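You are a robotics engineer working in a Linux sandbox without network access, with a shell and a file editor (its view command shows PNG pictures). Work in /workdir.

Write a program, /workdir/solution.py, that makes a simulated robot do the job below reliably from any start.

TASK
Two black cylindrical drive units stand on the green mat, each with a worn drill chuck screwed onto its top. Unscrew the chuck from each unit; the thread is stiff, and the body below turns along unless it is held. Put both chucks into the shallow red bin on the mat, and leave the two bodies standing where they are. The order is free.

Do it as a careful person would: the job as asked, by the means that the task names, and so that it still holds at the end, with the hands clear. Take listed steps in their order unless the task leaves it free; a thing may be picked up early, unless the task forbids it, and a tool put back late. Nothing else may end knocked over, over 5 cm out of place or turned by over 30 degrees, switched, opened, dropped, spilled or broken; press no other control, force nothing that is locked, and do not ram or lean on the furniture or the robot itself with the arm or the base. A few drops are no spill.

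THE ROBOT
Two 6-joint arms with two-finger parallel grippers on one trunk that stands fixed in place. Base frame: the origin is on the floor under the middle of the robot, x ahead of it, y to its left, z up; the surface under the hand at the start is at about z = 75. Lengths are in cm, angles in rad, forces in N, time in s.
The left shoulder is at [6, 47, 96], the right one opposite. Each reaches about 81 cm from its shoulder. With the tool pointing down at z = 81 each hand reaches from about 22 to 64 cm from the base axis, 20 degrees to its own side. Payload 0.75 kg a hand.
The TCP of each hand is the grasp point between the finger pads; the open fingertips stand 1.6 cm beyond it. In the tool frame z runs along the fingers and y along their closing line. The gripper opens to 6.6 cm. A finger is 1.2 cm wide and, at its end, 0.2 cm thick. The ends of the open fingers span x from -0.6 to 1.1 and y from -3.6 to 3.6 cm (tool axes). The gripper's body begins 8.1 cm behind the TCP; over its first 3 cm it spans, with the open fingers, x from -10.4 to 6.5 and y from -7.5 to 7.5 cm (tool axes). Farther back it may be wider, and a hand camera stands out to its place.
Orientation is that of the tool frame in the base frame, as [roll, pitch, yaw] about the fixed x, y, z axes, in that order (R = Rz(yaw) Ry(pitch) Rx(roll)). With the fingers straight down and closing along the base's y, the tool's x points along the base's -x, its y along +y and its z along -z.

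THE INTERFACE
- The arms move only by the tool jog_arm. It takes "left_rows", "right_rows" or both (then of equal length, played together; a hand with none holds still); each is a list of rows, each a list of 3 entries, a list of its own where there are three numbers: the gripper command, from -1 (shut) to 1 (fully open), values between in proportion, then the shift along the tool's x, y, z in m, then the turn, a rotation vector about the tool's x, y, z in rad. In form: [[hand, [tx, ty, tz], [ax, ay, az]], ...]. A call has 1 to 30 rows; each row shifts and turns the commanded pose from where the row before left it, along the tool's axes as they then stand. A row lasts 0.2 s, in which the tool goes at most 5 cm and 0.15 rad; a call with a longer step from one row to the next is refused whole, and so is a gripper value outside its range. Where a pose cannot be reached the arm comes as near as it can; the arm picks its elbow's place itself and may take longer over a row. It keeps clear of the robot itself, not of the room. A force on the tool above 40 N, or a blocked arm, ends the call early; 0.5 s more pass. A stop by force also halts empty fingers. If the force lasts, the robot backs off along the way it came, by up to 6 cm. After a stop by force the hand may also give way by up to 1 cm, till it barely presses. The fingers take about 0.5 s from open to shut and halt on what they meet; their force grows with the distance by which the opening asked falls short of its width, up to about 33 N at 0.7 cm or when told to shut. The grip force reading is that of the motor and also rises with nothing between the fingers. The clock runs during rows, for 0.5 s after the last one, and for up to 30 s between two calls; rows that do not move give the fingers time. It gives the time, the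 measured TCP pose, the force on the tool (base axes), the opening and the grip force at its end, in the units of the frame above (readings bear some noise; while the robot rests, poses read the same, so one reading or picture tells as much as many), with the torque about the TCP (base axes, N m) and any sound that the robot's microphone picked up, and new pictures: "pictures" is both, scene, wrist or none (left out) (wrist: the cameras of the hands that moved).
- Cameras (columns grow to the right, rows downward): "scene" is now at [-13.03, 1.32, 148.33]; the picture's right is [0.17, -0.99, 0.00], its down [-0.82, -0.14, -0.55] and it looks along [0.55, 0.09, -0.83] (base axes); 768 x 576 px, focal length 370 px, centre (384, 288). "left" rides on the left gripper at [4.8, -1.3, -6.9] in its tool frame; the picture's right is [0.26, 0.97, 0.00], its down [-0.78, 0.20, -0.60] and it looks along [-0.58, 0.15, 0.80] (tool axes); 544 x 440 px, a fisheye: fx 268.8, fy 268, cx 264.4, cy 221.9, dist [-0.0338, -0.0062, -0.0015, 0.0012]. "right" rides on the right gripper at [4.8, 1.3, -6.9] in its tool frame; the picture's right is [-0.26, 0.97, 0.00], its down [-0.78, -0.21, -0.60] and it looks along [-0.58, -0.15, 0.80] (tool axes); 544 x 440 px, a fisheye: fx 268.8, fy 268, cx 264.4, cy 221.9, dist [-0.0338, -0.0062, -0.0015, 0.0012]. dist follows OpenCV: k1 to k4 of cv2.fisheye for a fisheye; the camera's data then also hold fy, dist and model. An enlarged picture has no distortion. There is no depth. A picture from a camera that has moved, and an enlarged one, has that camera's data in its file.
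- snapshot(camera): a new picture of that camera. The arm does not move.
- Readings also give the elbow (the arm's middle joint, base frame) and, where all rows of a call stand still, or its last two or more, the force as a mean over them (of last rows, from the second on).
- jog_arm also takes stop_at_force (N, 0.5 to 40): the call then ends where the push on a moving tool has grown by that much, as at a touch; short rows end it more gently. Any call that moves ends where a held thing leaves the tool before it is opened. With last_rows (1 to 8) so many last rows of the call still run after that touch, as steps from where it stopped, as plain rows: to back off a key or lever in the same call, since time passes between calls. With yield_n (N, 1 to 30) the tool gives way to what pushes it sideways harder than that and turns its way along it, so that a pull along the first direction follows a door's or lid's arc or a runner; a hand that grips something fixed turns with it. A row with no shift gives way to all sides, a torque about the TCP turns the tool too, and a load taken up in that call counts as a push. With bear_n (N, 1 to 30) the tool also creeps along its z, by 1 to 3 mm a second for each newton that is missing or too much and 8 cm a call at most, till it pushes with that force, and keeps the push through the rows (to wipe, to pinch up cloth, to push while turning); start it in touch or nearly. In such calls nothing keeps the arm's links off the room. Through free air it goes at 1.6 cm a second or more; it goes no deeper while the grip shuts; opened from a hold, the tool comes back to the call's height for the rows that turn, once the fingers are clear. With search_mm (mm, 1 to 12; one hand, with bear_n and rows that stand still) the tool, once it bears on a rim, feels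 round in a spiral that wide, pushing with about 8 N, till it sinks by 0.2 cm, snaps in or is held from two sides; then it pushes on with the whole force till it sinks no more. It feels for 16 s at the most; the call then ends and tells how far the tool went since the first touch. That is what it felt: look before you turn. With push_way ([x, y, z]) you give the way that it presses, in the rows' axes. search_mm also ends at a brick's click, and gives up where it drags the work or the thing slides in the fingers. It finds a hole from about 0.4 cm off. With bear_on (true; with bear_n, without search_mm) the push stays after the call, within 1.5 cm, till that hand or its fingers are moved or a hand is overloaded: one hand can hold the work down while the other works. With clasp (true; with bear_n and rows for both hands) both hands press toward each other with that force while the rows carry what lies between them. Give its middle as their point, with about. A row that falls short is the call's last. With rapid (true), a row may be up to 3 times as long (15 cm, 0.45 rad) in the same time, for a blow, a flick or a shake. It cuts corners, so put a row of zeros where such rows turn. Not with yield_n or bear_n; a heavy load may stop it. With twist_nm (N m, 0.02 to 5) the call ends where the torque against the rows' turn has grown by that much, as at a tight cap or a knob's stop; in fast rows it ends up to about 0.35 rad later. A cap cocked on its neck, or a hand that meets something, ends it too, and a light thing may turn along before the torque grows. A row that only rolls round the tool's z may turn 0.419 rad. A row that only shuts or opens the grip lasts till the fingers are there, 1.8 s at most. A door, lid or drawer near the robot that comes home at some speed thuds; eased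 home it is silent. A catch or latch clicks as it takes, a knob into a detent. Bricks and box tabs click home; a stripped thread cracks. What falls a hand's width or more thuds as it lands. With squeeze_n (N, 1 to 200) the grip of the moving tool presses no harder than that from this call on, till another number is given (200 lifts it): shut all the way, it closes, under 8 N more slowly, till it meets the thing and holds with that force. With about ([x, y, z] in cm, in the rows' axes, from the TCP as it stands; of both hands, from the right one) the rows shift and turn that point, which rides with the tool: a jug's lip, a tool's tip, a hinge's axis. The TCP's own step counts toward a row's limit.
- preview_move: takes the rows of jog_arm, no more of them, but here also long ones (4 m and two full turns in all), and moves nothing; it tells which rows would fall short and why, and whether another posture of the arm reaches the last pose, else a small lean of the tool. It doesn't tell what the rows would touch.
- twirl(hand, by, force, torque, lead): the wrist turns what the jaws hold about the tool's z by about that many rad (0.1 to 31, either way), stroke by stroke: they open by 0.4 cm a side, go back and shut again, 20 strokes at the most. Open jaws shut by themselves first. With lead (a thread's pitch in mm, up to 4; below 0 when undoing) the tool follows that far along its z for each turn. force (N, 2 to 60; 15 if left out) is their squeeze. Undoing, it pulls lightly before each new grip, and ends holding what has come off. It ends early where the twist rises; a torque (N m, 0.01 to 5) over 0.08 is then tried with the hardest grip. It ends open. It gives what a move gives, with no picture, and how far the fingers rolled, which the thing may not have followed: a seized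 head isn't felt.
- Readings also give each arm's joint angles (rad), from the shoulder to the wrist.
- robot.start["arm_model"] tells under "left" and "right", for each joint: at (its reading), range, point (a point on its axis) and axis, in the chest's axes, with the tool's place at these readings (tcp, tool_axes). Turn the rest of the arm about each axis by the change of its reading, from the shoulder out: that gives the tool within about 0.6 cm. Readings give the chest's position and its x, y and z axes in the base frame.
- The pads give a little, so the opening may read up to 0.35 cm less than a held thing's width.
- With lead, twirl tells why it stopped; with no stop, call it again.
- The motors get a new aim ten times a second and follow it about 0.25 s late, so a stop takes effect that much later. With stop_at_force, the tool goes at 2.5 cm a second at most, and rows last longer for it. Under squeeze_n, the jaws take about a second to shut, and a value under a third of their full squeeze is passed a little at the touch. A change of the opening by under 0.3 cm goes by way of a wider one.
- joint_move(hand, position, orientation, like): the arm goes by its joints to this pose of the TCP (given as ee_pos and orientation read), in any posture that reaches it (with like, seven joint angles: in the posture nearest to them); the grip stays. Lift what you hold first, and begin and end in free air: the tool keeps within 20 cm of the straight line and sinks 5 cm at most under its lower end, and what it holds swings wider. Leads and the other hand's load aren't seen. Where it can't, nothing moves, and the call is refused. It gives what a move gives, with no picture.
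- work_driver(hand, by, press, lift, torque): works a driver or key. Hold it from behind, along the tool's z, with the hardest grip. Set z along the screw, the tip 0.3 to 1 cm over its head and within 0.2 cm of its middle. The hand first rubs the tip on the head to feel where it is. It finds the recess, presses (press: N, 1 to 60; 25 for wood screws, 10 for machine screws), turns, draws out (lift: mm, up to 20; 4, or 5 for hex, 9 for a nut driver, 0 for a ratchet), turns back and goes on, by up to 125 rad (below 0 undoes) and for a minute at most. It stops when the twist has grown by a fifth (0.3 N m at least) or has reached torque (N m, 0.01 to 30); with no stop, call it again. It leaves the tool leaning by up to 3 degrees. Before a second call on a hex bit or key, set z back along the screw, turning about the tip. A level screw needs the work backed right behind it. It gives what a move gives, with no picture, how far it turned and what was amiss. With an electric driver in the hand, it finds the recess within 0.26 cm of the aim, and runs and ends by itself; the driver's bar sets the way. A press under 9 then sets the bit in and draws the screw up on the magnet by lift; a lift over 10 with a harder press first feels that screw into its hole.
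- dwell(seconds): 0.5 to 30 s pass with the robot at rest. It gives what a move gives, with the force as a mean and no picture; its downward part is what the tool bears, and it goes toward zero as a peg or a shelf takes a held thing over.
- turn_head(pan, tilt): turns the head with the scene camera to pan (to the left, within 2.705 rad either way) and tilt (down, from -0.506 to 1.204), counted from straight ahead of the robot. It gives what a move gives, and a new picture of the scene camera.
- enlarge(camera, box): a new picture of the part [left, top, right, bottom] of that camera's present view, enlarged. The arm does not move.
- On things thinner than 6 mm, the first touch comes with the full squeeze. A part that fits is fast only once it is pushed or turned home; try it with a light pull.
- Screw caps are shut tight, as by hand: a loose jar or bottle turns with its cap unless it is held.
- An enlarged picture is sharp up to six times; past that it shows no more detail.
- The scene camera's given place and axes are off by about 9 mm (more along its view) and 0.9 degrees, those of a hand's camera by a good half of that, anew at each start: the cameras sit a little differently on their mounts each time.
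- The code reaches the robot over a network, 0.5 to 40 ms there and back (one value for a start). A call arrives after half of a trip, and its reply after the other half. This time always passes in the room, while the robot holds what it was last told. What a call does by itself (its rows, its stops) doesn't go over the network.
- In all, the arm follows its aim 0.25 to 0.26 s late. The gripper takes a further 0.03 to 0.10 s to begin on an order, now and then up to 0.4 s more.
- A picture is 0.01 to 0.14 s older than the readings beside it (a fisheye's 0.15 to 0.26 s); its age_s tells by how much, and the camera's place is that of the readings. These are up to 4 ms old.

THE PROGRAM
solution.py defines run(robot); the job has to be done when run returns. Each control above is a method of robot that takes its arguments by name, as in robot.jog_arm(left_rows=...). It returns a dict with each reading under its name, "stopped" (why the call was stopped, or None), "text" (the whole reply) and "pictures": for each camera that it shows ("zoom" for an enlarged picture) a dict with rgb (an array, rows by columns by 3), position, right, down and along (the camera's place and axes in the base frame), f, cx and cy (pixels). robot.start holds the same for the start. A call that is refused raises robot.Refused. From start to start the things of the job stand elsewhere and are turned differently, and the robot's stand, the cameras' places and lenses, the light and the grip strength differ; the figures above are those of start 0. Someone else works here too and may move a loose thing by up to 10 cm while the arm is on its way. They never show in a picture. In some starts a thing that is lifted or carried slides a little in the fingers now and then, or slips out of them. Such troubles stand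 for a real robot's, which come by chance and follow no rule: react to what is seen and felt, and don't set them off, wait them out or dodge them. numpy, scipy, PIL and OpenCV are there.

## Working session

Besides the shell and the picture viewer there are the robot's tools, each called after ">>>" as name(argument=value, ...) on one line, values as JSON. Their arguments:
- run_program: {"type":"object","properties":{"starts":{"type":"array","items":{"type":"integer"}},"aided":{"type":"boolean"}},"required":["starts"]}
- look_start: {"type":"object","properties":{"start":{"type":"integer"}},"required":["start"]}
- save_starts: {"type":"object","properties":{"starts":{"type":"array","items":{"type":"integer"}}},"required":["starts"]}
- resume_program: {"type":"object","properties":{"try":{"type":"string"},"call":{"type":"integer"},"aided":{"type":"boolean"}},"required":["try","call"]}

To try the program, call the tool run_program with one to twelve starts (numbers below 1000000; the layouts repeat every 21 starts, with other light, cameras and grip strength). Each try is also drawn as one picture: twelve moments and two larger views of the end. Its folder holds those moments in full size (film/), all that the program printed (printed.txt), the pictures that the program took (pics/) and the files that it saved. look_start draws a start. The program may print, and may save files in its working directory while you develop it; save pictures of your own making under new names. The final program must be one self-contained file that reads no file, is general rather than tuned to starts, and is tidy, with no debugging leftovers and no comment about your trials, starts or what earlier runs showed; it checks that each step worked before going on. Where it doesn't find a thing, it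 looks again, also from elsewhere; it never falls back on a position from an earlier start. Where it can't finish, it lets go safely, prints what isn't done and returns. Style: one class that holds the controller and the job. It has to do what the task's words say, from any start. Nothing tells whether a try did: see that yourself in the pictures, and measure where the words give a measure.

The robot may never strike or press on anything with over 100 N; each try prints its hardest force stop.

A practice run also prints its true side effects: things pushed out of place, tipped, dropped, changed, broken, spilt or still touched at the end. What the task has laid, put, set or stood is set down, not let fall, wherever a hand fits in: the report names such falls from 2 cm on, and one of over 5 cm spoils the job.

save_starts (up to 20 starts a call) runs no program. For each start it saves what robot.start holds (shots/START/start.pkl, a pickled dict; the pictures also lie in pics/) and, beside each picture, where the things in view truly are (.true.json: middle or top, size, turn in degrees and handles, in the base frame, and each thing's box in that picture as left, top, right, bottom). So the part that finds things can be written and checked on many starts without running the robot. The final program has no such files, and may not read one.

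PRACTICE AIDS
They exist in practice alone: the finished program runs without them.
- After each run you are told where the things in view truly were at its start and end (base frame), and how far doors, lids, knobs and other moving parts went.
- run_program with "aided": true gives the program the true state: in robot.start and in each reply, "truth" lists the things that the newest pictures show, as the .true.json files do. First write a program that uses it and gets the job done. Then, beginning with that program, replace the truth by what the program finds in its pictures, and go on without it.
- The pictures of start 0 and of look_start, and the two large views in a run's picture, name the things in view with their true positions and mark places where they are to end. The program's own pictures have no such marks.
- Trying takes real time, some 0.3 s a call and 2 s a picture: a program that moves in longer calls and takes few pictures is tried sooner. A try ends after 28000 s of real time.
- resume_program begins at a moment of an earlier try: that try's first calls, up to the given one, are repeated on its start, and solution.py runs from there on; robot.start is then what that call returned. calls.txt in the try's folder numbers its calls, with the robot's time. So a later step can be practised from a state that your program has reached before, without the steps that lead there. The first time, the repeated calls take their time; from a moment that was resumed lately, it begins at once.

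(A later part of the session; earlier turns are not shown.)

```bash
cd /workdir; cat src/a_kin.py src/b_vis.py src/b_wsurvey.py
```

```text
"""Unscrew the chucks from two drive units, lay them in the red bin and leave the bodies in their places.

Lengths are in cm, angles in rad.  The foot of a part is the point of its axis that would lie on the
mat if it were part of a standing unit.
"""
import cv2
import numpy as np
from scipy.optimize import minimize
from scipy.spatial.transform import Rotation

# ---------------------------------------------------------------- geometry

UP = np.array([0., 0., 1.])
MAT = 75.
NEAR = 1.5          # a body this near to where it stood is in its place


def norm(v):
    return np.sqrt(np.einsum('...i,...i', v, v))


def unit(v):
    return v / (norm(v)[..., None] + 1e-12)


def turn(vector):
    return Rotation.from_rotvec(vector).as_matrix()


def turn_vector(matrix):
    return Rotation.from_matrix(matrix).as_rotvec()


def about_y(a):
    c, s = np.cos(a), np.sin(a)
    return np.array([[c, 0, s], [0, 1., 0], [-s, 0, c]])


def about_z(a):
    c, s = np.cos(a), np.sin(a)
    return np.array([[c, -s, 0], [s, c, 0], [0, 0, 1.]])


def leaning(axis):
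    """The shortest turn that takes the vertical to this axis."""
    return turn(unit(np.cross(UP, axis)) * np.arccos(np.clip(axis[2], -1, 1)))


def pointing(heading, pitch):
    """Tool axes with the fingers toward heading, pitched down, and a level closing line."""
    return about_z(heading) @ about_y(np.pi / 2 + pitch)


def heading_of(v):
    return np.arctan2(v[1], v[0])


def through(stations, step=2., angle=.1):
    """Evenly spaced poses on the straight ways from one pose to the next, without the very first."""
    poses = []
    for (p, R), (P, Q) in zip(stations, stations[1:]):
        v = turn_vector(R.T @ Q)
        shares = np.linspace(0, 1, int(max(norm(P - p) / step, norm(v) / angle)) + 2)[1:, None]
        poses += zip(p + (P - p) * shares, R @ turn(v * shares))
    return poses


def shifted(poses, by):
    return [(p + by, R) for p, R in poses]


# ---------------------------------------------------------------- the arms

OTHER = {'left': 'right', 'right': 'left'}
SIDE = {'left': -1, 'right': 1}
SHOULDER = {'left': np.array([6., 47., 96.]), 'right': np.array([6., -47., 96.])}
JOINT_SIGN = {'left': np.array([-1., 1, 1, -1, 1, -1]), 'right': np.ones(6)}
UPPER_ARM, BEND, FOREARM, HAND = np.hypot(5.955, 30), np.arctan2(5.955, 30), 30., 19.97
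JOINT_MIN = np.array([-3., -1.8, .04, -3., -1.8, -3.])
JOINT_MAX = np.array([3., 1.2, 3.05, 3., 2.15, 3.])
STIFFNESS = np.array([100., 155., 230., 23., 37., 12.])         # N m / rad
FRICTION_BACK = np.array([-.5, -3.9, -2.1, -.28, -.28, -.13])    # N m at which a joint starts to move
FRICTION_ON = np.array([.5, 2.3, 2.1, .28, .28, .13])


def links(hand, q):
    """Elbow, wrist, TCP and tool axes at these joint angles."""
    waist = about_z(q[0])
    elbow = SHOULDER[hand] + (waist @ about_y(q[1] + BEND))[:, 2] * UPPER_ARM
    fore = waist @ about_y(q[1] + q[2])
    wrist = elbow + fore[:, 2] * FOREARM
    R = fore @ about_z(q[3]) @ about_y(q[4]) @ about_z(q[5])
    return elbow, wrist, wrist + HAND * R[:, 2], R


def forward(hand, q):
    return links(hand, q)[2:]


def jacobian(hand, q, link):
    """Metres per rad that the wrist (link 1) or the TCP (link 2) moves with each joint."""
    return np.array([links(hand, q + d)[link] - links(hand, q)[link] for d in np.eye(6) * 1e-5]) * 1e3


def postures(hand, p, R):
    """The joint angles of both wrist postures for a pose, whatever their limits."""
    w = p - HAND * R[:, 2] - SHOULDER[hand]
    c = (w @ w - UPPER_ARM ** 2 - FOREARM ** 2) / (2 * UPPER_ARM * FOREARM)
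    if abs(c) > 1:
        return []
    bend, waist = np.arccos(c), heading_of(w)
    upper = np.arctan2(norm(w[:2]), w[2]) - np.arctan2(FOREARM * np.sin(bend), UPPER_ARM + FOREARM * c)
    M = (about_z(waist) @ about_y(upper + bend)).T @ R
    return [np.array([waist, upper - BEND, bend + BEND, np.arctan2(s * M[1, 2], s * M[0, 2]),
                      s * np.arccos(np.clip(M[2, 2], -1, 1)), np.arctan2(s * M[2, 1], -s * M[2, 0])]) for s in (1, -1)]


def joint_path(hand, poses, q):
    """The joint angles that follow these poses on from q, or None if one is out of reach."""
    path = []
    for pose in poses:
        found = postures(hand, *pose)
        if not found:
            return None
        q = min(found, key=lambda option: np.abs(option - q).sum())
        path.append(q)


def raised(hand, p, R, height):
    """The pose so much higher to which the shoulder lifts the arm, without folding the elbow against its friction."""
    arm = p - HAND * R[:, 2] - SHOULDER[hand]
    return p - arm + unit(arm + height * UP) * (norm(arm) + .03 * height), R


def strain(path):
    """Above zero where a joint path nears a limit, a straight elbow or a straight wrist."""
    if path is None:
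        return np.inf
    return max((JOINT_MIN + .1 - path).max(), (path - JOINT_MAX + .03).max(), .85 - path[:, 2].min(),
               .28 - np.abs(path[:, 4]).min(), np.abs(np.diff(path, axis=0)).max(initial=0) - 1.)
# ---------------------------------------------------------------- pictures

def camera_axes(picture):
    return np.array([picture['right'], picture['down'], picture['along']])


def lens(picture, v):
    """Pixels of points given in the camera's frame."""
    if 'dist' not in picture:
        return [picture['cx'], picture['cy']] + picture['f'] * v[..., :2] / v[..., 2:]
    r = np.hypot(v[..., 0], v[..., 1]) + 1e-9
    t, k = np.arctan2(r, v[..., 2]), picture['dist']
    d = t * np.polyval([*k[::-1], 1], t * t) / r
    return np.stack([picture['cx'] + picture['f'] * d * v[..., 0], picture['cy'] + picture['fy'] * d * v[..., 1]], -1)


def project(picture, points):
    return lens(picture, (points - np.asarray(picture['position'])) @ camera_axes(picture).T)


def sample(image, at):
    flat = at.reshape(at.shape[0], -1, 2).astype(np.float32)
    return cv2.remap(image, flat, None, cv2.INTER_LINEAR).reshape(at.shape[:-1] + image.shape[2:])


def edge_maps(rgb, blur, hidden):
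    """Direction of the edges, with and without sign, scaled by the strongest edge nearby."""
    image = cv2.GaussianBlur(np.log(rgb.astype(np.float32) + 15), (0, 0), blur)
    gx, gy = cv2.Sobel(image, -1, 1, 0) * (blur / 8), cv2.Sobel(image, -1, 0, 1) * (blur / 8)
    xx, yy, xy = (gx * gx).mean(2), (gy * gy).mean(2), (gx * gy).mean(2)
    size = 2 * int(1.5 * blur + .5) + 1
    peak = cv2.dilate(xx + yy, np.ones((size, size), np.uint8)) + .03 ** 2
    maps = np.dstack([(xx - yy) / peak, 2 * xy / peak, gx.mean(2) / np.sqrt(peak), gy.mean(2) / np.sqrt(peak)])
    maps[hidden] = 0
    return maps.astype(np.float32)


def edge_match(maps, at, normal, polarity):
    m, nx, ny = sample(maps, at), normal[..., 0], normal[..., 1]
    plain = m[..., 0] * (nx * nx - ny * ny) + m[..., 1] * 2 * nx * ny
    signed = (m[..., 2] * nx + m[..., 3] * ny) * polarity
    return np.where(polarity == 0, plain, signed * np.abs(signed))


def fit(picture, place, outline, spread, blurs, tries=4000, seeds=40):
    """The parameters that lay a model's outline on the picture's edges, and how well it lies there.

    place(x, points) gives model points in the camera's frame for each row of x.  outline(x) gives
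    the edge points, their tangents, the sign of each edge and some points that must look dark.
    """
    spread = np.asarray(spread, float)
    hidden = picture.get('hidden', np.zeros(picture['rgb'].shape[:2], bool))
    shown = (~hidden).astype(np.float32)
    bright = np.clip((cv2.GaussianBlur(picture['rgb'].astype(np.float32).mean(2), (0, 0), 1.5) - 90) / 60, 0, 1) * shown
    x = np.random.default_rng(0).normal(size=(tries, len(spread))) * spread
    x[0] = 0
    points, tangents, polarity, dark = outline(x[0])

    def contour(x):
        at = lens(picture, place(x, points))
        way = unit(lens(picture, place(x, points + .05 * tangents)) - at)
        return at, way[..., ::-1] * [1, -1]

    def score(x):
        at, normal = contour(x)
        s = edge_match(maps, at, normal, polarity).mean(1) / np.maximum(sample(shown, at).mean(1), .7)
        if len(dark):
            s -= .6 * sample(bright, lens(picture, place(x, dark))).mean(1)
        return s - .005 * ((x / spread) ** 2).sum(1)

    for level, blur in enumerate(blurs):
        maps = edge_maps(picture['rgb'], blur, hidden)
        if level == 0:
            scores = np.concatenate([score(part) for part in np.array_split(x, 1 + tries // 1500)])
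        x = x[np.argsort(-scores)[:600]]
        marks, keep = lens(picture, place(x, points[::10])), [0]
        for i in range(1, len(x)):
            if len(keep) < max(seeds >> level, 2) and np.abs(marks[keep] - marks[i]).mean((1, 2)).min() > .6 * blur:
                keep.append(i)
        x = x[keep]
        if level:
            points, tangents, polarity, dark = outline(x[0])
        steps = np.linspace(-2.5, 2.5, 15) * blur
        for _ in range(4):
            at, normal = contour(x)
            across = normal[:, :, None]
            match = edge_match(maps, at[:, :, None] + steps[:, None] * across, across, polarity[:, None]).clip(0)
            pull = (match * np.exp(-.5 * (steps / (2.5 * blur)) ** 2)) ** 6
            miss = (pull * steps).sum(2) / (pull.sum(2) + 1e-12)
            weight = match.max(2) / (1 + (miss / blur) ** 2) / blur ** 2
            J = np.stack([((lens(picture, place(x + d, points)) - at) * normal).sum(2) * 100
                          for d in np.diag(spread) / 100], 2)
            JW = (J * weight[..., None]).transpose(0, 2, 1)
            x = x + spread * np.linalg.solve(JW @ J + np.eye(len(spread)),
                                             JW @ miss[..., None] - (x / spread)[..., None])[..., 0]
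        scores = score(x)
    return x[np.argmax(scores)], scores.max()


# Edges of a finger, from its jaw's place: the back, the tip, the pad's long side and the window in the pad.
FINGER = np.array([[(1.56, 1.72, -1.9), (.86, .235, 1.6)], [(.86, -.05, 1.6), (-.08, -.05, 1.6)],
                   [(-.08, -.05, 1.6), (-2.4, .58, -4.9)], [(.22, .13, -.3), (-1.58, .63, -5.4)],
                   [(-1.58, .63, -5.44), (1.8, .63, -5.45)], [(.28, .13, -.3), (1.11, .52, -4.25)]])


def fit_mount(picture, place, axes, width):
    """A hand camera's true place and axes in the tool frame, from the fingers that it sees, and their score."""
    edges = np.vstack([(FINGER + [0, width / 2, 0]) * [1, side, 1] for side in (1, -1)])
    points = np.linspace(edges[:, 0], edges[:, 1], 12)[1:-1].reshape(-1, 3)
    model = points, np.tile(unit(edges[:, 1] - edges[:, 0]), (10, 1)), np.zeros(len(points)), []
    x, score = fit(picture, lambda x, at: (at - place - x[:, None, :3]) @ (axes @ turn(x[:, 3:])).transpose(0, 2, 1),
                   lambda x: model, [.5] * 3 + [.006] * 3, (5, 3, 1.5, 1), tries=3000, seeds=32)
    return place + x[:3], axes @ turn(x[3:]), score


def finger_mask(picture, place, axes, width):
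    """The pixels of a hand camera that show its own fingers or lie outside its round view."""
    height, length = picture['rgb'].shape[:2]
    mask = cv2.circle(np.ones((height, length), np.uint8), (length // 2, height // 2), 248, 0, -1)
    corners = np.array([(.9, .25, 1.65), (.9, -.1, 1.65), (-.1, -.1, 1.65), (-.1, .25, 1.65), (2.1, 2.9, -4.2),
                        (3.1, 3.1, -5.4), (3.1, .6, -5.4), (-2.6, .6, -5.4), (-2.6, 3.1, -5.4), (-2, .8, -7), (2.2, .8, -7)])
    for side in (1, -1):
        v = (corners + [0, width / 2, 0]) * [1, side, 1]
        edges = np.linspace(v[:, None], v[None], 5).reshape(-1, 3)
        cv2.fillConvexPoly(mask, cv2.convexHull(lens(picture, (edges - place) @ axes.T).astype(np.int32)), 1)
    return cv2.dilate(mask, np.ones((5, 5), np.uint8)) > 0


# Profiles of the parts: height, radius, and the edge that shows there going upward
# (1 dark to bright, -1 bright to dark, 0 either, None no edge).
BODY = [(1.8, 2.29, None), (5.05, 2.29, None), (5.15, 2.24, 1), (7.12, 1.58, 0), (7.13, .55, None), (8.2, .55, 0)]
CHUCK = [(7.21, 1.96, 0), (7.4, 2.07, None), (9.19, 2.08, 0), (11.75, 2.08, None), (11.83, 1.97, 1), (13., 1.03, 0)]
UNIT = BODY[:3] + [(7.12, 1.58, -1), (7.21, 1.96, -1)] + CHUCK[1:]


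def solid_outline(shape, out, up):
    """The outline of a round part for an eye at (out, 0, up) in the part's own frame."""
    h, r = np.array([ring[:2] for ring in shape]).T
    edges = []
    for i in range(len(h) - 1):
        c = (r[i] + (r[i + 1] - r[i]) / (h[i + 1] - h[i]) * (up - h[i])) / out
        if abs(c) < 1 and h[i + 1] - h[i] > .5:
            for a in (np.arccos(c), -np.arccos(c)):
                p, q = (np.array([r[k] * np.cos(a), r[k] * np.sin(a), h[k]]) for k in (i, i + 1))
                edges += [(at, unit(q - p), 0) for at in np.linspace(p, q, int((h[i + 1] - h[i]) * 3) + 3)[1:-1]]
    for z, radius, sign in shape:
        if sign is not None:
            edges += [([radius * np.cos(a), radius * np.sin(a), z], [-np.sin(a), np.cos(a), 0], sign)
                      for a in np.linspace(-np.pi, np.pi, int(radius * 16), endpoint=False)]
    points, tangents, polarity = (np.array(column) for column in zip(*edges))
    dark = np.array([[np.interp(z, h, r) * np.cos(a), np.interp(z, h, r) * np.sin(a), z]
                     for z in (2.5, 3.5, 4.5, 8, 10, 11) if h[0] < z < h[-1] for a in (-.9, -.45, 0, .45, .9)])

    def visible(at):
        way = at[:, None] + np.geomspace(.3, 14, 24)[:, None] * unit([out, 0, up] - at)[:, None]
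        return (norm(way[..., :2]) > np.interp(way[..., 2], h, r, -1, -1) - .05).all(1)

    seen = visible(points)
    return points[seen], tangents[seen], polarity[seen], dark[visible(dark)]


def facing(foot, axis, eye):
    """A part's frame with x toward the eye, and how far out and up the eye is in it."""
    up = ((eye - foot) * axis).sum(-1, keepdims=True)
    out = eye - foot - up * axis
    return np.stack([unit(out), np.cross(axis, unit(out)), axis], -2), norm(out), up[..., 0]


def fit_solid(picture, shape, foot, axis, spread, tilt, **options):
    """Foot, axis and score of a round part expected within spread (cm) and tilt of this place."""
    eye, axes = np.asarray(picture['position']), camera_axes(picture)
    middle = (shape[0][0] + shape[-1][0]) / 2
    across = facing(foot, axis, eye)[0][:2]

    def pose(x):
        tilted = unit(axis + x[..., 3:] @ across)
        return foot + x[..., :3] + middle * (axis - tilted), tilted

    def place(x, points):
        feet, tilted = pose(x)
        return points @ (facing(feet, tilted, eye)[0] @ axes.T) + ((feet - eye) @ axes.T)[:, None]

    scale = picture['f'] / norm(foot + middle * axis - eye)
    x, score = fit(picture, place, lambda x: solid_outline(shape, *facing(*pose(x), eye)[1:]),
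                   np.r_[np.broadcast_to(spread, 3), tilt, tilt], [max(b * scale, .9) for b in (.35, .2, .11, .06)], **options)
    return *pose(x), score


def fit_part(picture, part, foot, axis, spread, tilt, **options):
    """Like fit_solid.  A loose chuck's foot is on the mat under its middle, and it has an axis of its own."""
    if part['shape'] is not CHUCK:
        return fit_solid(picture, part['shape'], foot, axis, spread, tilt, **options)
    middle, height = (CHUCK[0][0] + CHUCK[-1][0]) / 2, 2.9 if part['along'][2] > .7 else 2.1
    at, along, score = fit_solid(picture, CHUCK, foot + height * UP - middle * part['along'], part['along'], spread, .15, **options)
    return at + middle * along - height * UP, UP, score


# ---------------------------------------------------------------- the scene camera's view of the mat

BIN_HALF = np.array([10., 7., 2.25])
BIN_FLOOR = .6
SHELF = 108.5, 114.5        # underside and top of the shelf over the back of the mat
BIN_CORNERS = np.array([(x, y, z) for z in (2, 0) for x, y in ((1, 1), (-1, 1), (-1, -1), (1, -1))]) * BIN_HALF


def lattice(xs, ys, z=MAT):
    return np.stack(np.meshgrid(xs, ys, [z], indexing='ij'), -1)[:, :, 0]


MAP_STEP = .4
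MAP = lattice(np.arange(22, 86, MAP_STEP), np.arange(-52, 52, MAP_STEP))


def on_level(picture, pixels, z):
    """Where the rays of these pixels meet the height z."""
    rays = np.c_[(np.reshape(pixels, (-1, 2)) - [picture['cx'], picture['cy']]) / picture['f'], np.ones(np.size(pixels) // 2)]
    rays = rays @ camera_axes(picture)
    return picture['position'] + rays * (z - picture['position'][2]) / rays[:, 2:]


def filled(picture, pixels):
    """A mask of the convex hull of these pixels."""
    hull = cv2.convexHull(np.ascontiguousarray(16 * pixels, np.int32))
    return cv2.fillConvexPoly(np.zeros(picture['rgb'].shape[:2], np.uint8), hull, 1, shift=4) > 0


def silhouette(picture, points):
    return filled(picture, project(picture, points.reshape(-1, 3)))


def bin_corners(tray, wider=0.):
    return (BIN_CORNERS + wider * np.sign(BIN_CORNERS) * [1, 1, 0]) @ about_z(tray['yaw']).T + tray['at']


def covered(picture, tray, parts, wider):
    """The pixels that show the bin or these parts."""
    mask = silhouette(picture, bin_corners(tray, wider))
    ring = np.array([about_z(a)[0] for a in np.arange(12) * np.pi / 6])
    for part in parts:
        rings = [ring * (r + wider) + h * UP for h, r in ((0, 3.), (part['shape'][-1][0] + wider, 1.8))]
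        mask |= silhouette(picture, part['foot'] + np.array(rings))
    return mask


def redness(picture):
    r, g, b = cv2.GaussianBlur(picture['rgb'].astype(np.float32), (0, 0), 1).transpose(2, 0, 1)
    return (r > 1.45 * np.maximum(g, b) + 12) & (g < 1.35 * b + 14)


def from_above(picture):
    """A hand camera's picture as a plain camera in its place would take it, looking straight down."""
    view = dict(position=picture['position'], right=[0., -1, 0], down=[-1., 0, 0], along=-UP, f=100., cx=200., cy=200.)
    pixels = np.dstack(np.meshgrid(np.arange(400.), np.arange(400.)))
    at = project(picture, on_level(view, pixels, MAT).reshape(400, 400, 3))
    return dict(view, rgb=sample(picture['rgb'], at), hidden=sample((~picture['hidden']).astype(np.float32), at) < 1)


def fit_bin(picture, red, tray, rise):
    """The bin near this one, and some rise higher or lower, that best covers the red; and the share that it misses."""
    shown = ~picture.get('hidden', np.zeros_like(red))

    def moved(x):
        return dict(at=tray['at'] + x[:3] * [1, 1, rise], yaw=tray['yaw'] + x[3] / 10)

    def mismatch(x):
        model = silhouette(picture, bin_corners(moved(x))) & shown
        return (model ^ red & shown).sum() / ((model | red & shown).sum() + 1) + .005 * x[2] ** 2

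    x = np.zeros(4)
    for size in (2, .7):
        x = minimize(mismatch, x, method='Nelder-Mead', options=dict(initial_simplex=x + size * np.eye(5, 4), xatol=.03)).x
    return moved(x), mismatch(x)


def find_bin(picture):
    """The bin as the red patch of its size and shape, or None."""
    red = cv2.morphologyEx(redness(picture).astype(np.uint8), cv2.MORPH_CLOSE, np.ones((7, 7), np.uint8))
    found = [(None, .3)]
    for contour in cv2.findContours(red, cv2.RETR_EXTERNAL, cv2.CHAIN_APPROX_SIMPLE)[0]:
        hull = cv2.convexHull(contour)
        flat = on_level(picture, hull, MAT + BIN_HALF[2])[:, :2].astype(np.float32)
        centre, (length, width), angle = cv2.minAreaRect(flat)
        if 200 < cv2.contourArea(flat) < 600 and centre[0] < 70 and abs(centre[1]) < 55:
            guess = dict(at=np.r_[centre, MAT], yaw=np.radians(angle + 90 * (width > length)))
            found.append(fit_bin(picture, filled(picture, hull), guess, 0))
    return min(found, key=lambda option: option[1])[0]


def bin_contents(picture, tray):
    """Points in the bin's own frame that cover what lies in it, one for each square of the map."""
    inside = silhouette(picture, bin_corners(tray, -.8)[:4])
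    dark = cv2.morphologyEx((inside & ~redness(picture)).astype(np.uint8), cv2.MORPH_OPEN, np.ones((5, 5), np.uint8))
    points = MAP + (BIN_FLOOR + 2.4) * UP
    return (points[sample(dark, project(picture, points)) > 0] - tray['at']) @ about_z(tray['yaw'])


def open_mat(picture, known, homes):
    """A function that tells how far a place is inside the mat, which ends at the table's bright rim."""
    def cells(points):
        return (points - MAP[0, 0])[..., 1::-1] / MAP_STEP

    at = project(picture, MAP)
    light = cv2.GaussianBlur(np.log(sample(picture['rgb'], at).mean(2) + 15), (0, 0), .8)
    ridge = (cv2.morphologyEx(light, cv2.MORPH_TOPHAT, np.ones((9, 9))) > .25) & (sample(known.astype(np.uint8), at) == 0)
    _, label, stats, _ = cv2.connectedComponentsWithStats(cv2.dilate(ridge.astype(np.uint8), np.ones((3, 3), np.uint8)))
    rim = ((stats[:, 2:4].max(1) * MAP_STEP > 20)[label] & (label > 0)).astype(np.uint8)
    beyond = MAP[..., 0] > max(69, homes[:, 0].max() + 6)
    for share in np.linspace(0, 1, 120):
        beyond |= sample(rim, cells(homes.mean(0) + share * (MAP - homes.mean(0)))) > 0
    distance = cv2.distanceTransform(np.pad(~beyond[1:-1, 1:-1], 1).astype(np.uint8), cv2.DIST_L2, 5) * MAP_STEP
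    return lambda feet: sample(distance, cells(feet))


def find_shelf(picture):
    """An x that is safely short of the shelf's front edge, where its white top ends."""
    xs = np.arange(44, 84, .4)
    light = np.log(sample(picture['rgb'], project(picture, lattice(xs, np.arange(-22, 14.), SHELF[1]))).mean(2) + 15)
    step = np.convolve(np.median(light, 1), np.repeat([1, -1], 10), 'valid')
    return xs[10 + step[:60].argmax()] - 2.5


def odd_spots(picture, known, mat):
    """The places on the mat that differ most from their surroundings, as a fallen chuck would."""
    at = project(picture, MAP + 2.5 * UP)
    light = (60 * np.log(sample(picture['rgb'], at).mean(2) / 15 + 1)).astype(np.uint8)
    free = (sample(known.astype(np.uint8), at) == 0) & (mat(MAP) > 1)
    odd = cv2.GaussianBlur(cv2.absdiff(light, cv2.medianBlur(light, 31)) * free.astype(np.float32), (0, 0), 3)
    peaks = (odd == cv2.dilate(odd, np.ones((15, 15)))) & (odd > 6)
    return MAP[peaks][np.argsort(-odd[peaks])]
```

```bash
cd /workdir; cat src/c_plan.py src/z_dbg.py src/x3.py src/y_run.py; cat dev/lib.py dev/m.py
```

```text
# ---------------------------------------------------------------- planning

# An open hand as balls in the tool frame: the fingers' outer edges, rail, camera, bracket and wrist.
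BALLS = np.array([(x, side * y, z, r) for x, y, z, r in (
    (.5, 3.4, 1.1, .5), (.9, 4.3, -1.3, .7), (1.4, 5.2, -3.6, .9), (2.1, 5.4, -5.2, 1.1),
    (0, 5.5, -8.4, 2.7), (0, 2., -8.8, 3.3), (5.3, 1.4, -7.6, 1.2)) for side in (1, -1)]
    + [(-5, 0, -10.7, 2.), (-8.7, 0, -11, 3.), (0, 0, -14, 3.8)])
RADII = np.r_[BALLS[:, 3], 4.5, 4.5, 4.5]

# Grips: pitch of the hand, and height of its TCP over the foot.
HOLD_GRIP = np.radians(24), 4.
TURN_GRIP = np.radians(18), 10.5
UNIT_GRIPS = {HOLD_GRIP: 0, (np.radians(43), 3.9): 0, (np.radians(25), 8.6): 6}        # for sliding, with their costs
BODY_GRIPS = {HOLD_GRIP: 0, (np.radians(43), 3.9): 0, (np.radians(58), 3.9): 1}
LOOSE_GRIPS = [(np.radians(pitch), 2.4) for pitch in (40, 55, 70, 85)]
RELEASE = .6                        # how far the jaws open in the bin
APART = np.radians(110)             # least angle between the two hands on one unit
HEADINGS = {hand: side * np.radians(np.arange(-30, 106, 5)) for hand, side in SIDE.items()}
CELL = 1.5
STEPS = [(i, j) for i in (-1, 0, 1) for j in (-1, 0, 1) if i or j]
EFFORT = 10.                        # cost of one more grasp, in the units of penalty()


def grasp_pose(foot, axis, heading, grip, back=0.):
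    """The hand round a part, or drawn back from it and a little upward."""
    R = leaning(axis) @ pointing(heading, grip[0])
    return foot + (grip[1] + back ** 2 / 50) * axis - back * R[:, 2] - .3 * R[:, 0], R


def overhead(scene, p):
    """The point above p, or as near as the shelf allows, where a hand is well above everything."""
    return np.minimum(p * [1, 1, 0] + (MAT + 21) * UP, [scene['shelf'] - 8, np.inf, np.inf])


def way_in(scene, foot, heading, grip):
    """Poses that lead from a high lookout to the grasp, sinking before they go on.  foot may be many."""
    high = overhead(scene, foot - 14 * about_z(heading)[:, 0])
    near = [grasp_pose(foot, UP, heading, grip, back) for back in (9, 4.5, 0)]
    return [(high + (near[0][0] - high) * [s ** 1.5, s ** 1.5, s], pointing(heading, (1 - s) * np.radians(55) + s * grip[0]))
            for s in (0, .35, .7)] + near


def arm_balls(shoulder, p, R):
    """Centres of the balls of hand and forearm, and how far the joints are from awkward angles."""
    wrist = p - HAND * R[..., 2]
    reach, out = norm(wrist - shoulder)[..., None], unit(wrist - shoulder)
    along = (reach ** 2 + UPPER_ARM ** 2 - FOREARM ** 2) / (2 * reach)
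    rise = np.sqrt((UPPER_ARM ** 2 - along ** 2).clip(0)) * unit(UP - out * out[..., 2:])
    elbow = shoulder + along * out + rise
    forearm = unit(wrist - elbow)
    bend = np.arccos((forearm * R[..., 2]).sum(-1).clip(-1, 1))
    centres = np.concatenate([p[..., None, :] + BALLS[:, :3] @ R.swapaxes(-1, -2),
                              wrist[..., None, :] - [[0], [7], [14]] * forearm[..., None, :]], -2)
    return centres, np.minimum.reduce([58.2 - reach[..., 0], reach[..., 0] - 22, elbow[..., 2] - shoulder[2] - 5,
                                       15 * (bend - .2), 15 * (1.7 - bend)])


def from_part(points, part):
    d = points - part['foot']
    d[..., 2] -= d[..., 2].clip(0, part['shape'][-1][0] - 1.6)
    return norm(d) - 2.6


def from_shelf(scene, points):
    return np.hypot((scene['shelf'] - points[..., 0]).clip(0), (SHELF[0] - points[..., 2]).clip(0))


def gaps(scene, points, parts):
    """How far each point is from the bin, the shelf and these standing parts."""
    d = np.abs((points - scene['bin']['at'] - BIN_HALF * UP) @ about_z(scene['bin']['yaw'])) - BIN_HALF
    return np.minimum.reduce([norm(d.clip(0)), from_shelf(scene, points)] + [from_part(points, part) for part in parts])


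def room(scene, hand, poses, parts):
    """The least clearance of the arm in these poses, whose positions may each be many.  Leeway makes margins smaller."""
    p, R = (np.array(column) for column in zip(*poses))
    centres, slack = arm_balls(scene['shoulder'][hand], np.moveaxis(p, 0, -2), R)
    return np.minimum((gaps(scene, centres, parts) - RADII).min((-2, -1)) + scene['leeway'] / 2, slack.min(-1) + scene['leeway'])


def standing_room(scene, feet, parts):
    """Clearance of a part that stands at each of these feet."""
    return np.minimum(gaps(scene, feet + UP, parts) - 3.2, scene['mat'](feet) - 3.2)


def penalty(clearance):
    return np.where(clearance > .4, 5 * (2.6 - clearance).clip(0) ** 2, np.inf)


def entering(scene, hand, headings, grip, feet, parts):
    """Cost of the way in from each heading, higher where such a grasp has failed."""
    cost = penalty(np.array([room(scene, hand, way_in(scene, feet, heading, grip), parts) for heading in headings]))
    for who, heading, foot in scene['failed']:
        cost += np.multiply.outer(np.abs(headings - heading) < .1, norm(feet - foot) < 2.5) * (who == hand) * 1.5 * EFFORT
    return cost


def slides(scene, part, parts, targets):
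    """For each target the cheapest way to slide a part there: cost, hand, grip, heading and route."""
    foot = part['foot']
    grid = lattice(*(at + CELL * np.arange((low - at) // CELL, (high - at) // CELL + 2)
                     for at, low, high in zip(foot, np.minimum(foot, [38, -40, 0])[:2], np.maximum(foot, [76, 40, 0]))))
    start, *ends = (np.unravel_index(norm(grid - at).argmin(), grid.shape[:2]) for at in (foot, *targets))

    def onward(cost, toll):
        padded = np.pad(cost, 1, constant_values=np.inf)
        return np.array([padded[1 + i:, 1 + j:][:len(cost), :len(cost[0])] + np.hypot(i, j) * toll for i, j in STEPS])

    floor = standing_room(scene, grid, parts)
    for at in (start, *ends):
        floor[at] = max(floor[at], .5)
    best = [(np.inf,)] * len(targets)
    for hand in SIDE:
        for grip, extra in (UNIT_GRIPS if part['shape'] is UNIT else BODY_GRIPS).items():
            for heading, first in zip(HEADINGS[hand][::2], entering(scene, hand, HEADINGS[hand][::2], grip, foot, parts)):
                if np.isinf(first):
                    continue
                toll = .3 + .15 * penalty(np.minimum(floor, room(scene, hand, [grasp_pose(grid, UP, heading, grip)], parts)))
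                cost = np.full(toll.shape, np.inf)
                cost[start] = EFFORT + extra + first
                while ((step := onward(cost, toll)).min(0) < cost - 1e-6).any():
                    cost = np.minimum(cost, step.min(0))
                total = np.array([cost[at] for at in ends])
                within = np.flatnonzero(total < [plan[0] for plan in best])
                for k, last in zip(within, penalty(room(scene, hand, way_in(scene, targets[within], heading, grip), parts))):
                    if total[k] + last < best[k][0]:
                        at, route = ends[k], [targets[k]]
                        while at != start:
                            i, j = STEPS[step[:, at[0], at[1]].argmin()]
                            at = at[0] + i, at[1] + j
                            route.insert(0, grid[at])
                        best[k] = total[k] + last, hand, grip, heading, np.array(route)
    return best


def setups(scene, feet, parts):
    """For each foot the cheapest way to hold and turn: cost, holder, its heading, the turner's two headings.

    The first foot is where the unit stands, which is worth some leeway.
    """
    scene = dict(scene, leeway=scene['leeway'] + .7 * (np.arange(len(feet)) == 0))
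    best, least = [(np.inf,)] * len(feet), np.full(len(feet), np.inf)
    for holder, turner in OTHER.items():
        far = norm((scene['bin']['at'] - scene['shoulder'][turner])[:2])
        if far > 71:
            continue
        holds, turns = HEADINGS[holder][15:], HEADINGS[turner][12:]
        hold = entering(scene, holder, holds, HOLD_GRIP, feet, parts)
        enter = entering(scene, turner, turns, TURN_GRIP, feet, parts)
        sweep = np.array([room(scene, turner, [grasp_pose(feet, UP, heading, TURN_GRIP)], parts) for heading in turns])
        for wide in range(len(turns)):
            for narrow in range(max(wide - 9, 0), wide - 2):
                spare = np.abs(holds - turns[narrow]) - APART
                total = 2 * (hold + np.where(spare > -1e-6, 60 * (.35 - spare).clip(0) ** 2, np.inf)[:, None] + enter[wide]
                             + penalty(sweep[narrow:wide + 1].min(0)) + 40 / (wide - narrow) + max(far - 62, 0))
                for k in np.flatnonzero(total.min(0) < least):
                    least[k] = total[:, k].min()
                    best[k] = least[k], holder, holds[total[:, k].argmin()], (turns[wide], turns[narrow])
    return best


def costs(plans):
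    return np.array([plan[0] for plan in plans])


def swept(scene, foot, slide, setup):
    """Centres and radii of the balls that fill the room which a slide and a setup take."""
    poses, balls = [], [np.c_[[foot + 2 * UP], [3.2]]]
    if len(slide) > 1:
        _, hand, grip, heading, route = slide
        poses += [(hand, pose) for at in route[[0, -1]] for pose in way_in(scene, at, heading, grip)]
        poses += [(hand, grasp_pose(at, UP, heading, grip)) for at in route]
        balls.append(np.c_[route + 2 * UP, np.full(len(route), 3.2)])
    if len(setup) > 1:
        _, holder, heading, turns = setup
        poses += [(holder, pose) for pose in way_in(scene, foot, heading, HOLD_GRIP)]
        poses += [(OTHER[holder], pose) for pose in way_in(scene, foot, turns[0], TURN_GRIP)]
        poses += [(OTHER[holder], grasp_pose(foot, UP, at, TURN_GRIP)) for at in np.linspace(*turns, 5)]
    return np.vstack(balls + [np.c_[arm_balls(scene['shoulder'][hand], *pose)[0], RADII] for hand, pose in poses])


def way_home(scene, part, places, parts=()):
    """Cost of sliding a part's body home from each of these places."""
    away = costs(slides(scene, dict(part, foot=part['home'], shape=BODY), parts, places))
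    return np.where(norm(places - part['home']) < NEAR, 0, away)


def parking(scene, part, other):
    """Free places, and the cost of sliding a part to each."""
    places = lattice(np.arange(40, 73, 3.), np.arange(-39, 40, 3.)).reshape(-1, 3)
    places = np.vstack([part['home'], places[standing_room(scene, places, [other]) > 3]])
    return places, costs(slides(scene, part, [other], places))


def errand(scene, part, other):
    """The cheapest slides after which a unit can be unscrewed, or a body is home: cost and (part, target)s."""
    def options(parts):
        there = [(0,) if norm(spot - part['foot']) == 0 else plan for spot, plan in zip(spots, slides(scene, part, parts, spots))]
        work = setups(scene, spots, parts) if part['shape'] is UNIT else [(0,)]
        return costs(there) + costs(work) + back, there, work

    spots = part['home'][None]
    if part['shape'] is UNIT:
        spots = lattice(np.arange(40, 62, CELL), np.arange(-12, 13, CELL)).reshape(-1, 3)
        spots = np.vstack([part['foot'], spots[standing_room(scene, spots, []) > 1.8]])
    back = way_home(scene, part, spots).clip(max=300)
    total = options([other])[0]
    best = total.min() + way_home(scene, other, other['foot'][None])[0].clip(max=300), total.argmin(), []
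    parks, aside = parking(scene, other, part)
    aside += way_home(scene, other, parks)
    parks, aside = parks[aside < best[0]], aside[aside < best[0]]
    total, there, work = options([])
    for k in np.argsort(total):
        if total[k] + aside.min(initial=np.inf) < best[0]:
            balls = swept(scene, spots[k], there[k], work[k])
            clearance = (from_part(balls[:, None, :3], dict(other, foot=parks)) - balls[:, 3:]).min(0)
            cost = total[k] + aside + penalty(clearance - 1)
            if cost.min() < best[0]:
                best = cost.min(), k, [(other, parks[cost.argmin()])]
    cost, k, moves = best
    return cost, moves + [(part, spots[k])] * bool(norm(spots[k] - part['foot']))


def handover(scene, part, other):
    """Like errand, for a part that no single slide takes far enough: a slide to where another grip can go on."""
    places, cost = parking(scene, part, other)
    onward = way_home(scene, part, places, [other]) if part['shape'] is BODY else 2 * norm(places - [48, 0, MAT])
    cost = np.where(norm(places - part['foot']) > 4, cost + onward, np.inf)
    return cost.min(), [(part, places[cost.argmin()])]


def next_errand(scene, parts, due, planner):
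    """Of the parts that are due, the one to see to first, and the slides to that end."""
    plans = []
    for part, other in (parts, parts[::-1]):
        if due(part):
            cost, moves = planner(scene, part, other)
            if part['shape'] is BODY and due(other):
                cost += min(errand(scene, other, dict(part, foot=part['home']))[0], 300)
            plans.append((cost, part, moves))
    return min(plans, key=lambda plan: plan[0])


def pickup(scene, chuck, parts):
    """The cheapest way to take up a loose chuck: cost, hand, heading and grip."""
    skews = np.radians(np.arange(0, 360, 10))
    headings = (heading_of(chuck['along']) + skews + np.pi) % (2 * np.pi) - np.pi
    askew = 0 if chuck['along'][2] > .7 else np.where(np.abs(np.sin(skews)) < .55, 80 * np.sin(skews) ** 2, np.inf)
    plans = []
    for nudge in (0, 1.5, 3):
        tray = dict(scene['bin'], at=scene['bin']['at'] + nudge * unit(scene['bin']['at'] - chuck['foot']))
        for hand in SIDE:
            far = max(norm((tray['at'] - SHOULDER[hand])[:2]) - 62, 0) ** 2
            for grip in LOOSE_GRIPS:
                cost = entering(dict(scene, bin=tray), hand, headings, grip, chuck['foot'], parts) + askew + far + 15 * nudge
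                plans.append((cost.min(), hand, headings[cost.argmin()], grip))
    return min(plans)


def bin_places(scene):
    """Places on the bin's floor, each with its cost."""
    tray = scene['bin']
    return [(tray['at'] + about_z(tray['yaw']) @ [along, 0, BIN_FLOOR], 2 * (5.5 - abs(along))) for along in (-5.5, -4, -2, 2, 4, 5.5)]


def mat_places(scene, parts):
    """Free places on the mat, each with its cost."""
    places = lattice(np.arange(40, 57, 8.), np.arange(-36, 37, 12.)).reshape(-1, 3)
    return [(place, 0) for place in places[standing_room(scene, places, parts) > 4]]


def delivery(scene, hand, q, offset, parts, balls, places):
    """The cheapest way to take a chuck from these joint angles to one of these places: cost and poses."""
    def crowding(poses):
        p, R = (np.array(column) for column in zip(*poses))
        centres = np.concatenate([arm_balls(SHOULDER[hand], p, R)[0], (p + .7 * R[..., 0])[:, None]], 1) - offset
        centres[:, :8] -= np.sign(BALLS[:8, 1:2]) * R[:, None, :, 1] * (1 - RELEASE) * 1.65
        local = (centres - tray['at']) @ about_z(tray['yaw'])
        d = np.abs(local[..., :2]) - BIN_HALF[:2] + .3
        walls = np.hypot(norm(d.clip(0)) + d.max(-1).clip(max=0), (local[..., 2] - 2 * BIN_HALF[2]).clip(0)) - .3
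        taken = norm(local[..., None, :] - scene['contents'][::4]).min(-1, initial=99)
        arm = (norm(centres[..., None, :] - balls[:, :3]) - balls[:, 3]).min(-1, initial=99) - .5
        gap = np.minimum.reduce([walls, taken, arm, from_shelf(scene, centres)] + [from_part(centres, part) for part in parts])
        return 8 * max(2 - (gap - np.r_[RADII, 2.6]).min(), 0) ** 2

    tray, start, options = scene['bin'], forward(hand, q), []
    for place, cost in places:
        for heading in heading_of(place - SHOULDER[hand]) + np.radians(np.arange(-75, 76, 15)):
            for pitch in np.radians([45, 60, 75]):
                down = place + offset + about_z(heading) @ [-.3, 0, 3.6], pointing(heading, pitch)
                hover = down[0] + 8 * UP, down[1]
                options.append((cost + crowding(through([hover, down], 3)), hover, down))
    best = np.inf, None
    for cost, hover, down in sorted(options, key=lambda option: option[0]):
        cost += .1 * norm(hover[0] - start[0]) + 2 * norm(turn_vector(start[1].T @ hover[1]))
        for rise in (0, 7):
            if cost + rise < best[0]:
                over = [(np.r_[pose[0][:2], max(start[0][2], hover[0][2]) + rise], pose[1]) for pose in (start, hover)]
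                poses = through([start, *over, hover, down], 3, .15)
                bad = strain(joint_path(hand, poses, q))
                if bad < .1:
                    total = cost + rise + 100 * max(bad + .05, 0) + crowding(poses[5:-3] or poses)
                    best = min(best, (total, [*over, hover, down]), key=lambda plan: plan[0])
    return best


# ======== development only
import pickle, time, builtins, traceback
_log = None
def say(*a):
    builtins.print(*a); note(*a)
def note(*a):
    global _log
    if _log is None: _log = open('log.txt', 'w')
    builtins.print(*a, file=_log, flush=True)
np.set_printoptions(precision=2, suppress=True, linewidth=200)
def crop(pic, shape, foot, axis, size=300):
    F, out, up = facing(foot, axis, np.asarray(pic['position'])); P, T, pol, _ = solid_outline(shape, out, up)
    u = project(pic, P @ F + foot)
    c = (u.min(0) + u.max(0)) / 2; r = (u.max(0) - u.min(0)).max() * .7; k = size / 2 / r
    M = np.array([[k, 0, size / 2 - k * c[0]], [0, k, size / 2 - k * c[1]]])
    im = cv2.warpAffine((255 * (pic['rgb'][:, :, ::-1] / 255.) ** .7).astype(np.uint8), M, (size, size), flags=cv2.INTER_CUBIC)
    for v, q in zip(u @ M[:, :2].T + M[:, 2], pol): cv2.circle(im, tuple(int(round(t)) for t in v), 1, [(0, 255, 255), (0, 0, 255), (255, 100, 0)][int(q)], -1)
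    return im
_fit_solid = fit_solid
def fit_solid(picture, shape, foot, axis, spread, tilt, **k):
    f, a, s = _fit_solid(picture, shape, foot, axis, spread, tilt, **k); d = Dbg.me
    if d is None or np.max(spread) > 5: return f, a, s
    n = len(d.log) - 1; name = 'U' if shape is UNIT else 'B' if shape is BODY else 'C'
    im = crop(picture, shape, f, a); cv2.putText(im, '%d %s %.2f' % (n, name, s), (3, 14), 0, .5, (0, 255, 0), 1); s > .15 * (shape is CHUCK) - .5 * (shape is not CHUCK) and cv2.imwrite('fit%03d%s%s.jpg' % (n, name, '' if not d.fits or d.fits[-1][0] != n else 'b'), im)
    d.fits.append((n, {k: v for k, v in picture.items() if k not in ('rgb', 'hidden')}, dict(d.mount), name, foot, axis, spread, tilt, f, a, s))
    mid = (shape[0][0] + shape[-1][0]) / 2
    if shape is not CHUCK or s > .15 or 'dist' in picture: note('   fit', n, name, 'foot', f, 'moved', f + mid * a - foot - mid * axis, 'tilt', np.degrees(a[:2]).round(1), 'score %.2f' % s)
    return f, a, s
class Dbg(Job):
    me = None; verbose = True
    def __init__(self, robot):
        Dbg.me = self; self.log = []; self.fits = []; self.truth = []; self.take('start', None, robot.start); super().__init__(robot)
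    def take(self, name, args, r):
        if r.get('truth'): self.truth = r['truth']
        pics = {}
        for c, p in (r.get('pictures') or {}).items():
            fn = 'p%03d_%s.png' % (len(self.log), c); cv2.imwrite(fn, p['rgb'][:, :, ::-1], [cv2.IMWRITE_PNG_COMPRESSION, 3]); pics[c] = {k: v for k, v in p.items() if k != 'rgb'}; pics[c]['file'] = fn
            if c == 'scene': self.scene_pic = p
        self.log.append((name, args, {**r, 'pictures': pics}))
        std = ('left_', 'right_', 'chest', 'head', 'clock', 'left joints', 'right joints', 'pictures', 'stops so far', 'taken')
        ex = [l for l in r['text'].split('\n') if not l.startswith(std)]
        if ex and name not in ('start', 'enlarge'): note('   >>', len(self.log) - 1, name, ' | '.join(ex)[:400])
    def call(self, name, **k):
        r = super().call(name, **k); self.take(name, k, r); return r
    def save(self): pickle.dump(self.log, open('log.pkl', 'wb')); pickle.dump(self.fits, open('fits.pkl', 'wb'))
    def glide(self, hand, path, *a, **k):
        r = super().glide(hand, path, *a, **k); p, R = self.pose(hand); P, Q = forward(hand, path[-1]); q = self.joints(hand)
        if self.verbose: note('  glide', len(self.log) - 1, hand[0], 't%.0f' % self.state['clock'], 'p', p.round(1), 'miss', p - P, 'qmiss', ((q - path[-1]) * 1000).round().astype(int), 'tau', (-jacobian(hand, q, 1) @ self.state[hand + '_ft_force'])[:3].round(1), 'q', q[1:].round(2), 'w', self.width(hand))
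        return r
    def tr(self, snap=True, near=None):
        if snap: self.call('snapshot', camera='scene')
        note('   truth', len(self.log) - 1, *['%s %s %d/%d' % (t['name'][0], t['centre'], t['yaw'], t['tilt']) for t in self.truth if t['name'] != 'parts tray' and t['centre'][2] < 112 and t['centre'][0] < 90 and (near is None or norm(np.array(t['centre'][:2]) - near[:2]) < 7.5)])
    def zoom(self, P, half):
        pic = self.scene_pic; u = project(pic, np.array(P, float)); r = half * pic['f'] / norm(np.array(P) - pic['position'])
        return self.call('enlarge', camera='scene', box=[int(max(0, u[0] - r * 4 / 3)), int(max(0, u[1] - r)), int(min(768, u[0] + r * 4 / 3)), int(min(576, u[1] + r))])
    def true_scene(self):
        self.call('snapshot', camera='scene'); T = self.truth
        b = [t for t in T if t['name'] == 'parts bin' and t['centre'][2] < 80 and t['centre'][0] < 70][0]
        return dict(at=np.r_[b['centre'][:2], MAT], yaw=np.radians(b['yaw'])), [dict(shape=UNIT, foot=np.r_[t['centre'][:2], MAT], axis=UP) for t in T if t['name'] == 'drive unit']
    def brief(self):
        return ' '.join('%s%s %d/%d' % (t['name'][0], t['centre'], t['yaw'], t['tilt']) for t in self.truth if t['name'] != 'parts tray' and t['centre'][2] < 112 and t['centre'][0] < 90)
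    def survey(self):
        super().survey(); self.tr(False); b = self.scene['bin']
        note('SURVEY', len(self.log) - 1, 'bin', b['at'][:2], '%.0f' % np.degrees(b['yaw']), 'contents', len(self.scene['contents']), *[('U' if p['shape'] is UNIT else 'B', p['foot'][:2], p['home'][:2]) for p in self.parts])
    def report(self):
        r = super().report(); say(r); return ''
    def attempt(self, action, *a):
        def loud(*a):
            try: action(*a)
            except self.robot.Refused as e: say('REFUSED', len(self.log) - 1, str(e)[:100]); raise
        return super().attempt(loud, *a)
    def fetch(self, c):
        note('FETCH', len(self.log) - 1, c['foot'], c['along']); super().fetch(c)
    def slide(self, part, target):
        note('SLIDE', len(self.log) - 1, part['foot'][:2], target[:2]); super().slide(part, target)
        if self.truth: self.tr()
    def reach(self, hand, part, heading, grip, onward=()):
        note('REACH', len(self.log) - 1, hand, 'heading %.0f' % np.degrees(heading), 'pitch %.0f' % np.degrees(grip[0])); r = super().reach(hand, part, heading, grip, onward); note('  offset', self.offset[hand], r[0] - part['foot']); return r
    def close(self, hand):
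        try: super().close(hand)
        finally: note('  closed', hand, self.width(hand))
    def lifts_off(self, hand):
        if self.truth: self.tr(False)
        n = len(self.log); d = lambda r: r[hand + '_ee_pos'][2] - r[OTHER[hand] + '_ee_pos'][2]; d0 = d(self.state)
        r = super().lifts_off(hand); note('  PULL', r, *['%.2f' % (d(l[2]) - d0) for l in self.log[n:] if 'left_ee_pos' in l[2]]); return r
    def unscrew(self, part):
        note('UNSCREW', len(self.log) - 1); super().unscrew(part)
    def deliver(self, hand):
        note('DELIVER', len(self.log) - 1); super().deliver(hand); self.tr()
    def check(self, condition, trouble):
        if not condition:
            say('TROUBLE', len(self.log) - 1, trouble); self.call('snapshot', camera='scene'); self.tr(False)
        super().check(condition, trouble)
_fit_bin = fit_bin
def fit_bin(picture, red, tray, rise):
    t, m = _fit_bin(picture, red, tray, rise); d = Dbg.me
    if d and rise:
        im = picture['rgb'][:, :, ::-1].copy(); im[picture['hidden']] //= 3; im[red & ~picture['hidden']] |= np.array([90, 0, 0], np.uint8)
        cv2.polylines(im, [cv2.convexHull(project(picture, bin_corners(t)).astype(np.int32))], True, (0, 255, 0)); cv2.imwrite('bin%03d.jpg' % (len(d.log) - 1), im)
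        note('   binfit', t['at'] - tray['at'], '%.1f' % np.degrees(t['yaw'] - tray['yaw']), 'mismatch %.2f' % m)
    return t, m
print = note
def run(robot):
    x = Dbg(robot)
    try: experiment(x)
    except Exception: note(traceback.format_exc()); say(traceback.format_exc()[-500:])
    finally: x.save()
def experiment(x):
    x.run(); say('end', len(x.log), 't%.0f' % x.state['clock'], 'cpu%.0f' % time.process_time())


def run(robot):
    Job(robot).run()
import glob,pickle,time,sys
exec(''.join(open(f).read() for f in sorted(glob.glob('/workdir/src/[a-h]_*.py'))))
np.set_printoptions(precision=2,suppress=True,linewidth=200)
def load_fits(run):
    log=pickle.load(open(run+'/log.pkl','rb')); out=[]
    for n,pic,mount,name,foot,axis,spread,tilt,f,a,s in pickle.load(open(run+'/fits.pkl','rb')):
        cam=list(log[n][2]['pictures'])[0]; pic=dict(pic); pic['rgb']=cv2.imread(f'{run}/p{n:03d}_{cam}.png')[:,:,::-1].copy()
        if cam in mount: pic['hidden']=finger_mask(pic,*mount[cam],next(l[2][cam+'_grip_width'] for l in log[n::-1] if cam+'_grip_width' in l[2]))
        out.append(dict(n=n,pic=pic,name=name,foot=foot,axis=axis,spread=spread,tilt=tilt,f=f,a=a,s=s,cam=cam,run=run))
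    return out
import sys,cv2,numpy as np,glob
# montage: out cols height gamma files...
cols,H,g=int(sys.argv[1]),int(sys.argv[2]),float(sys.argv[3])
ims=[]
for f in sys.argv[4:]:
    im=cv2.imread(f); im=(255*(im/255.)**g).astype(np.uint8); W=H*4//3
    k=min(H/im.shape[0],W/im.shape[1]); im=cv2.resize(im,None,fx=k,fy=k,interpolation=cv2.INTER_AREA)
    c=np.zeros((H,W,3),np.uint8); c[:im.shape[0],:im.shape[1]]=im[:H,:W]
    cv2.putText(c,'/'.join(f.split('/')[1:])[-28:],(4,14),0,.45,(0,255,255),1); ims.append(c)
while len(ims)%cols: ims.append(0*ims[0])
cv2.imwrite('pics/g.png',np.vstack([np.hstack(ims[i:i+cols]) for i in range(0,len(ims),cols)]))
```

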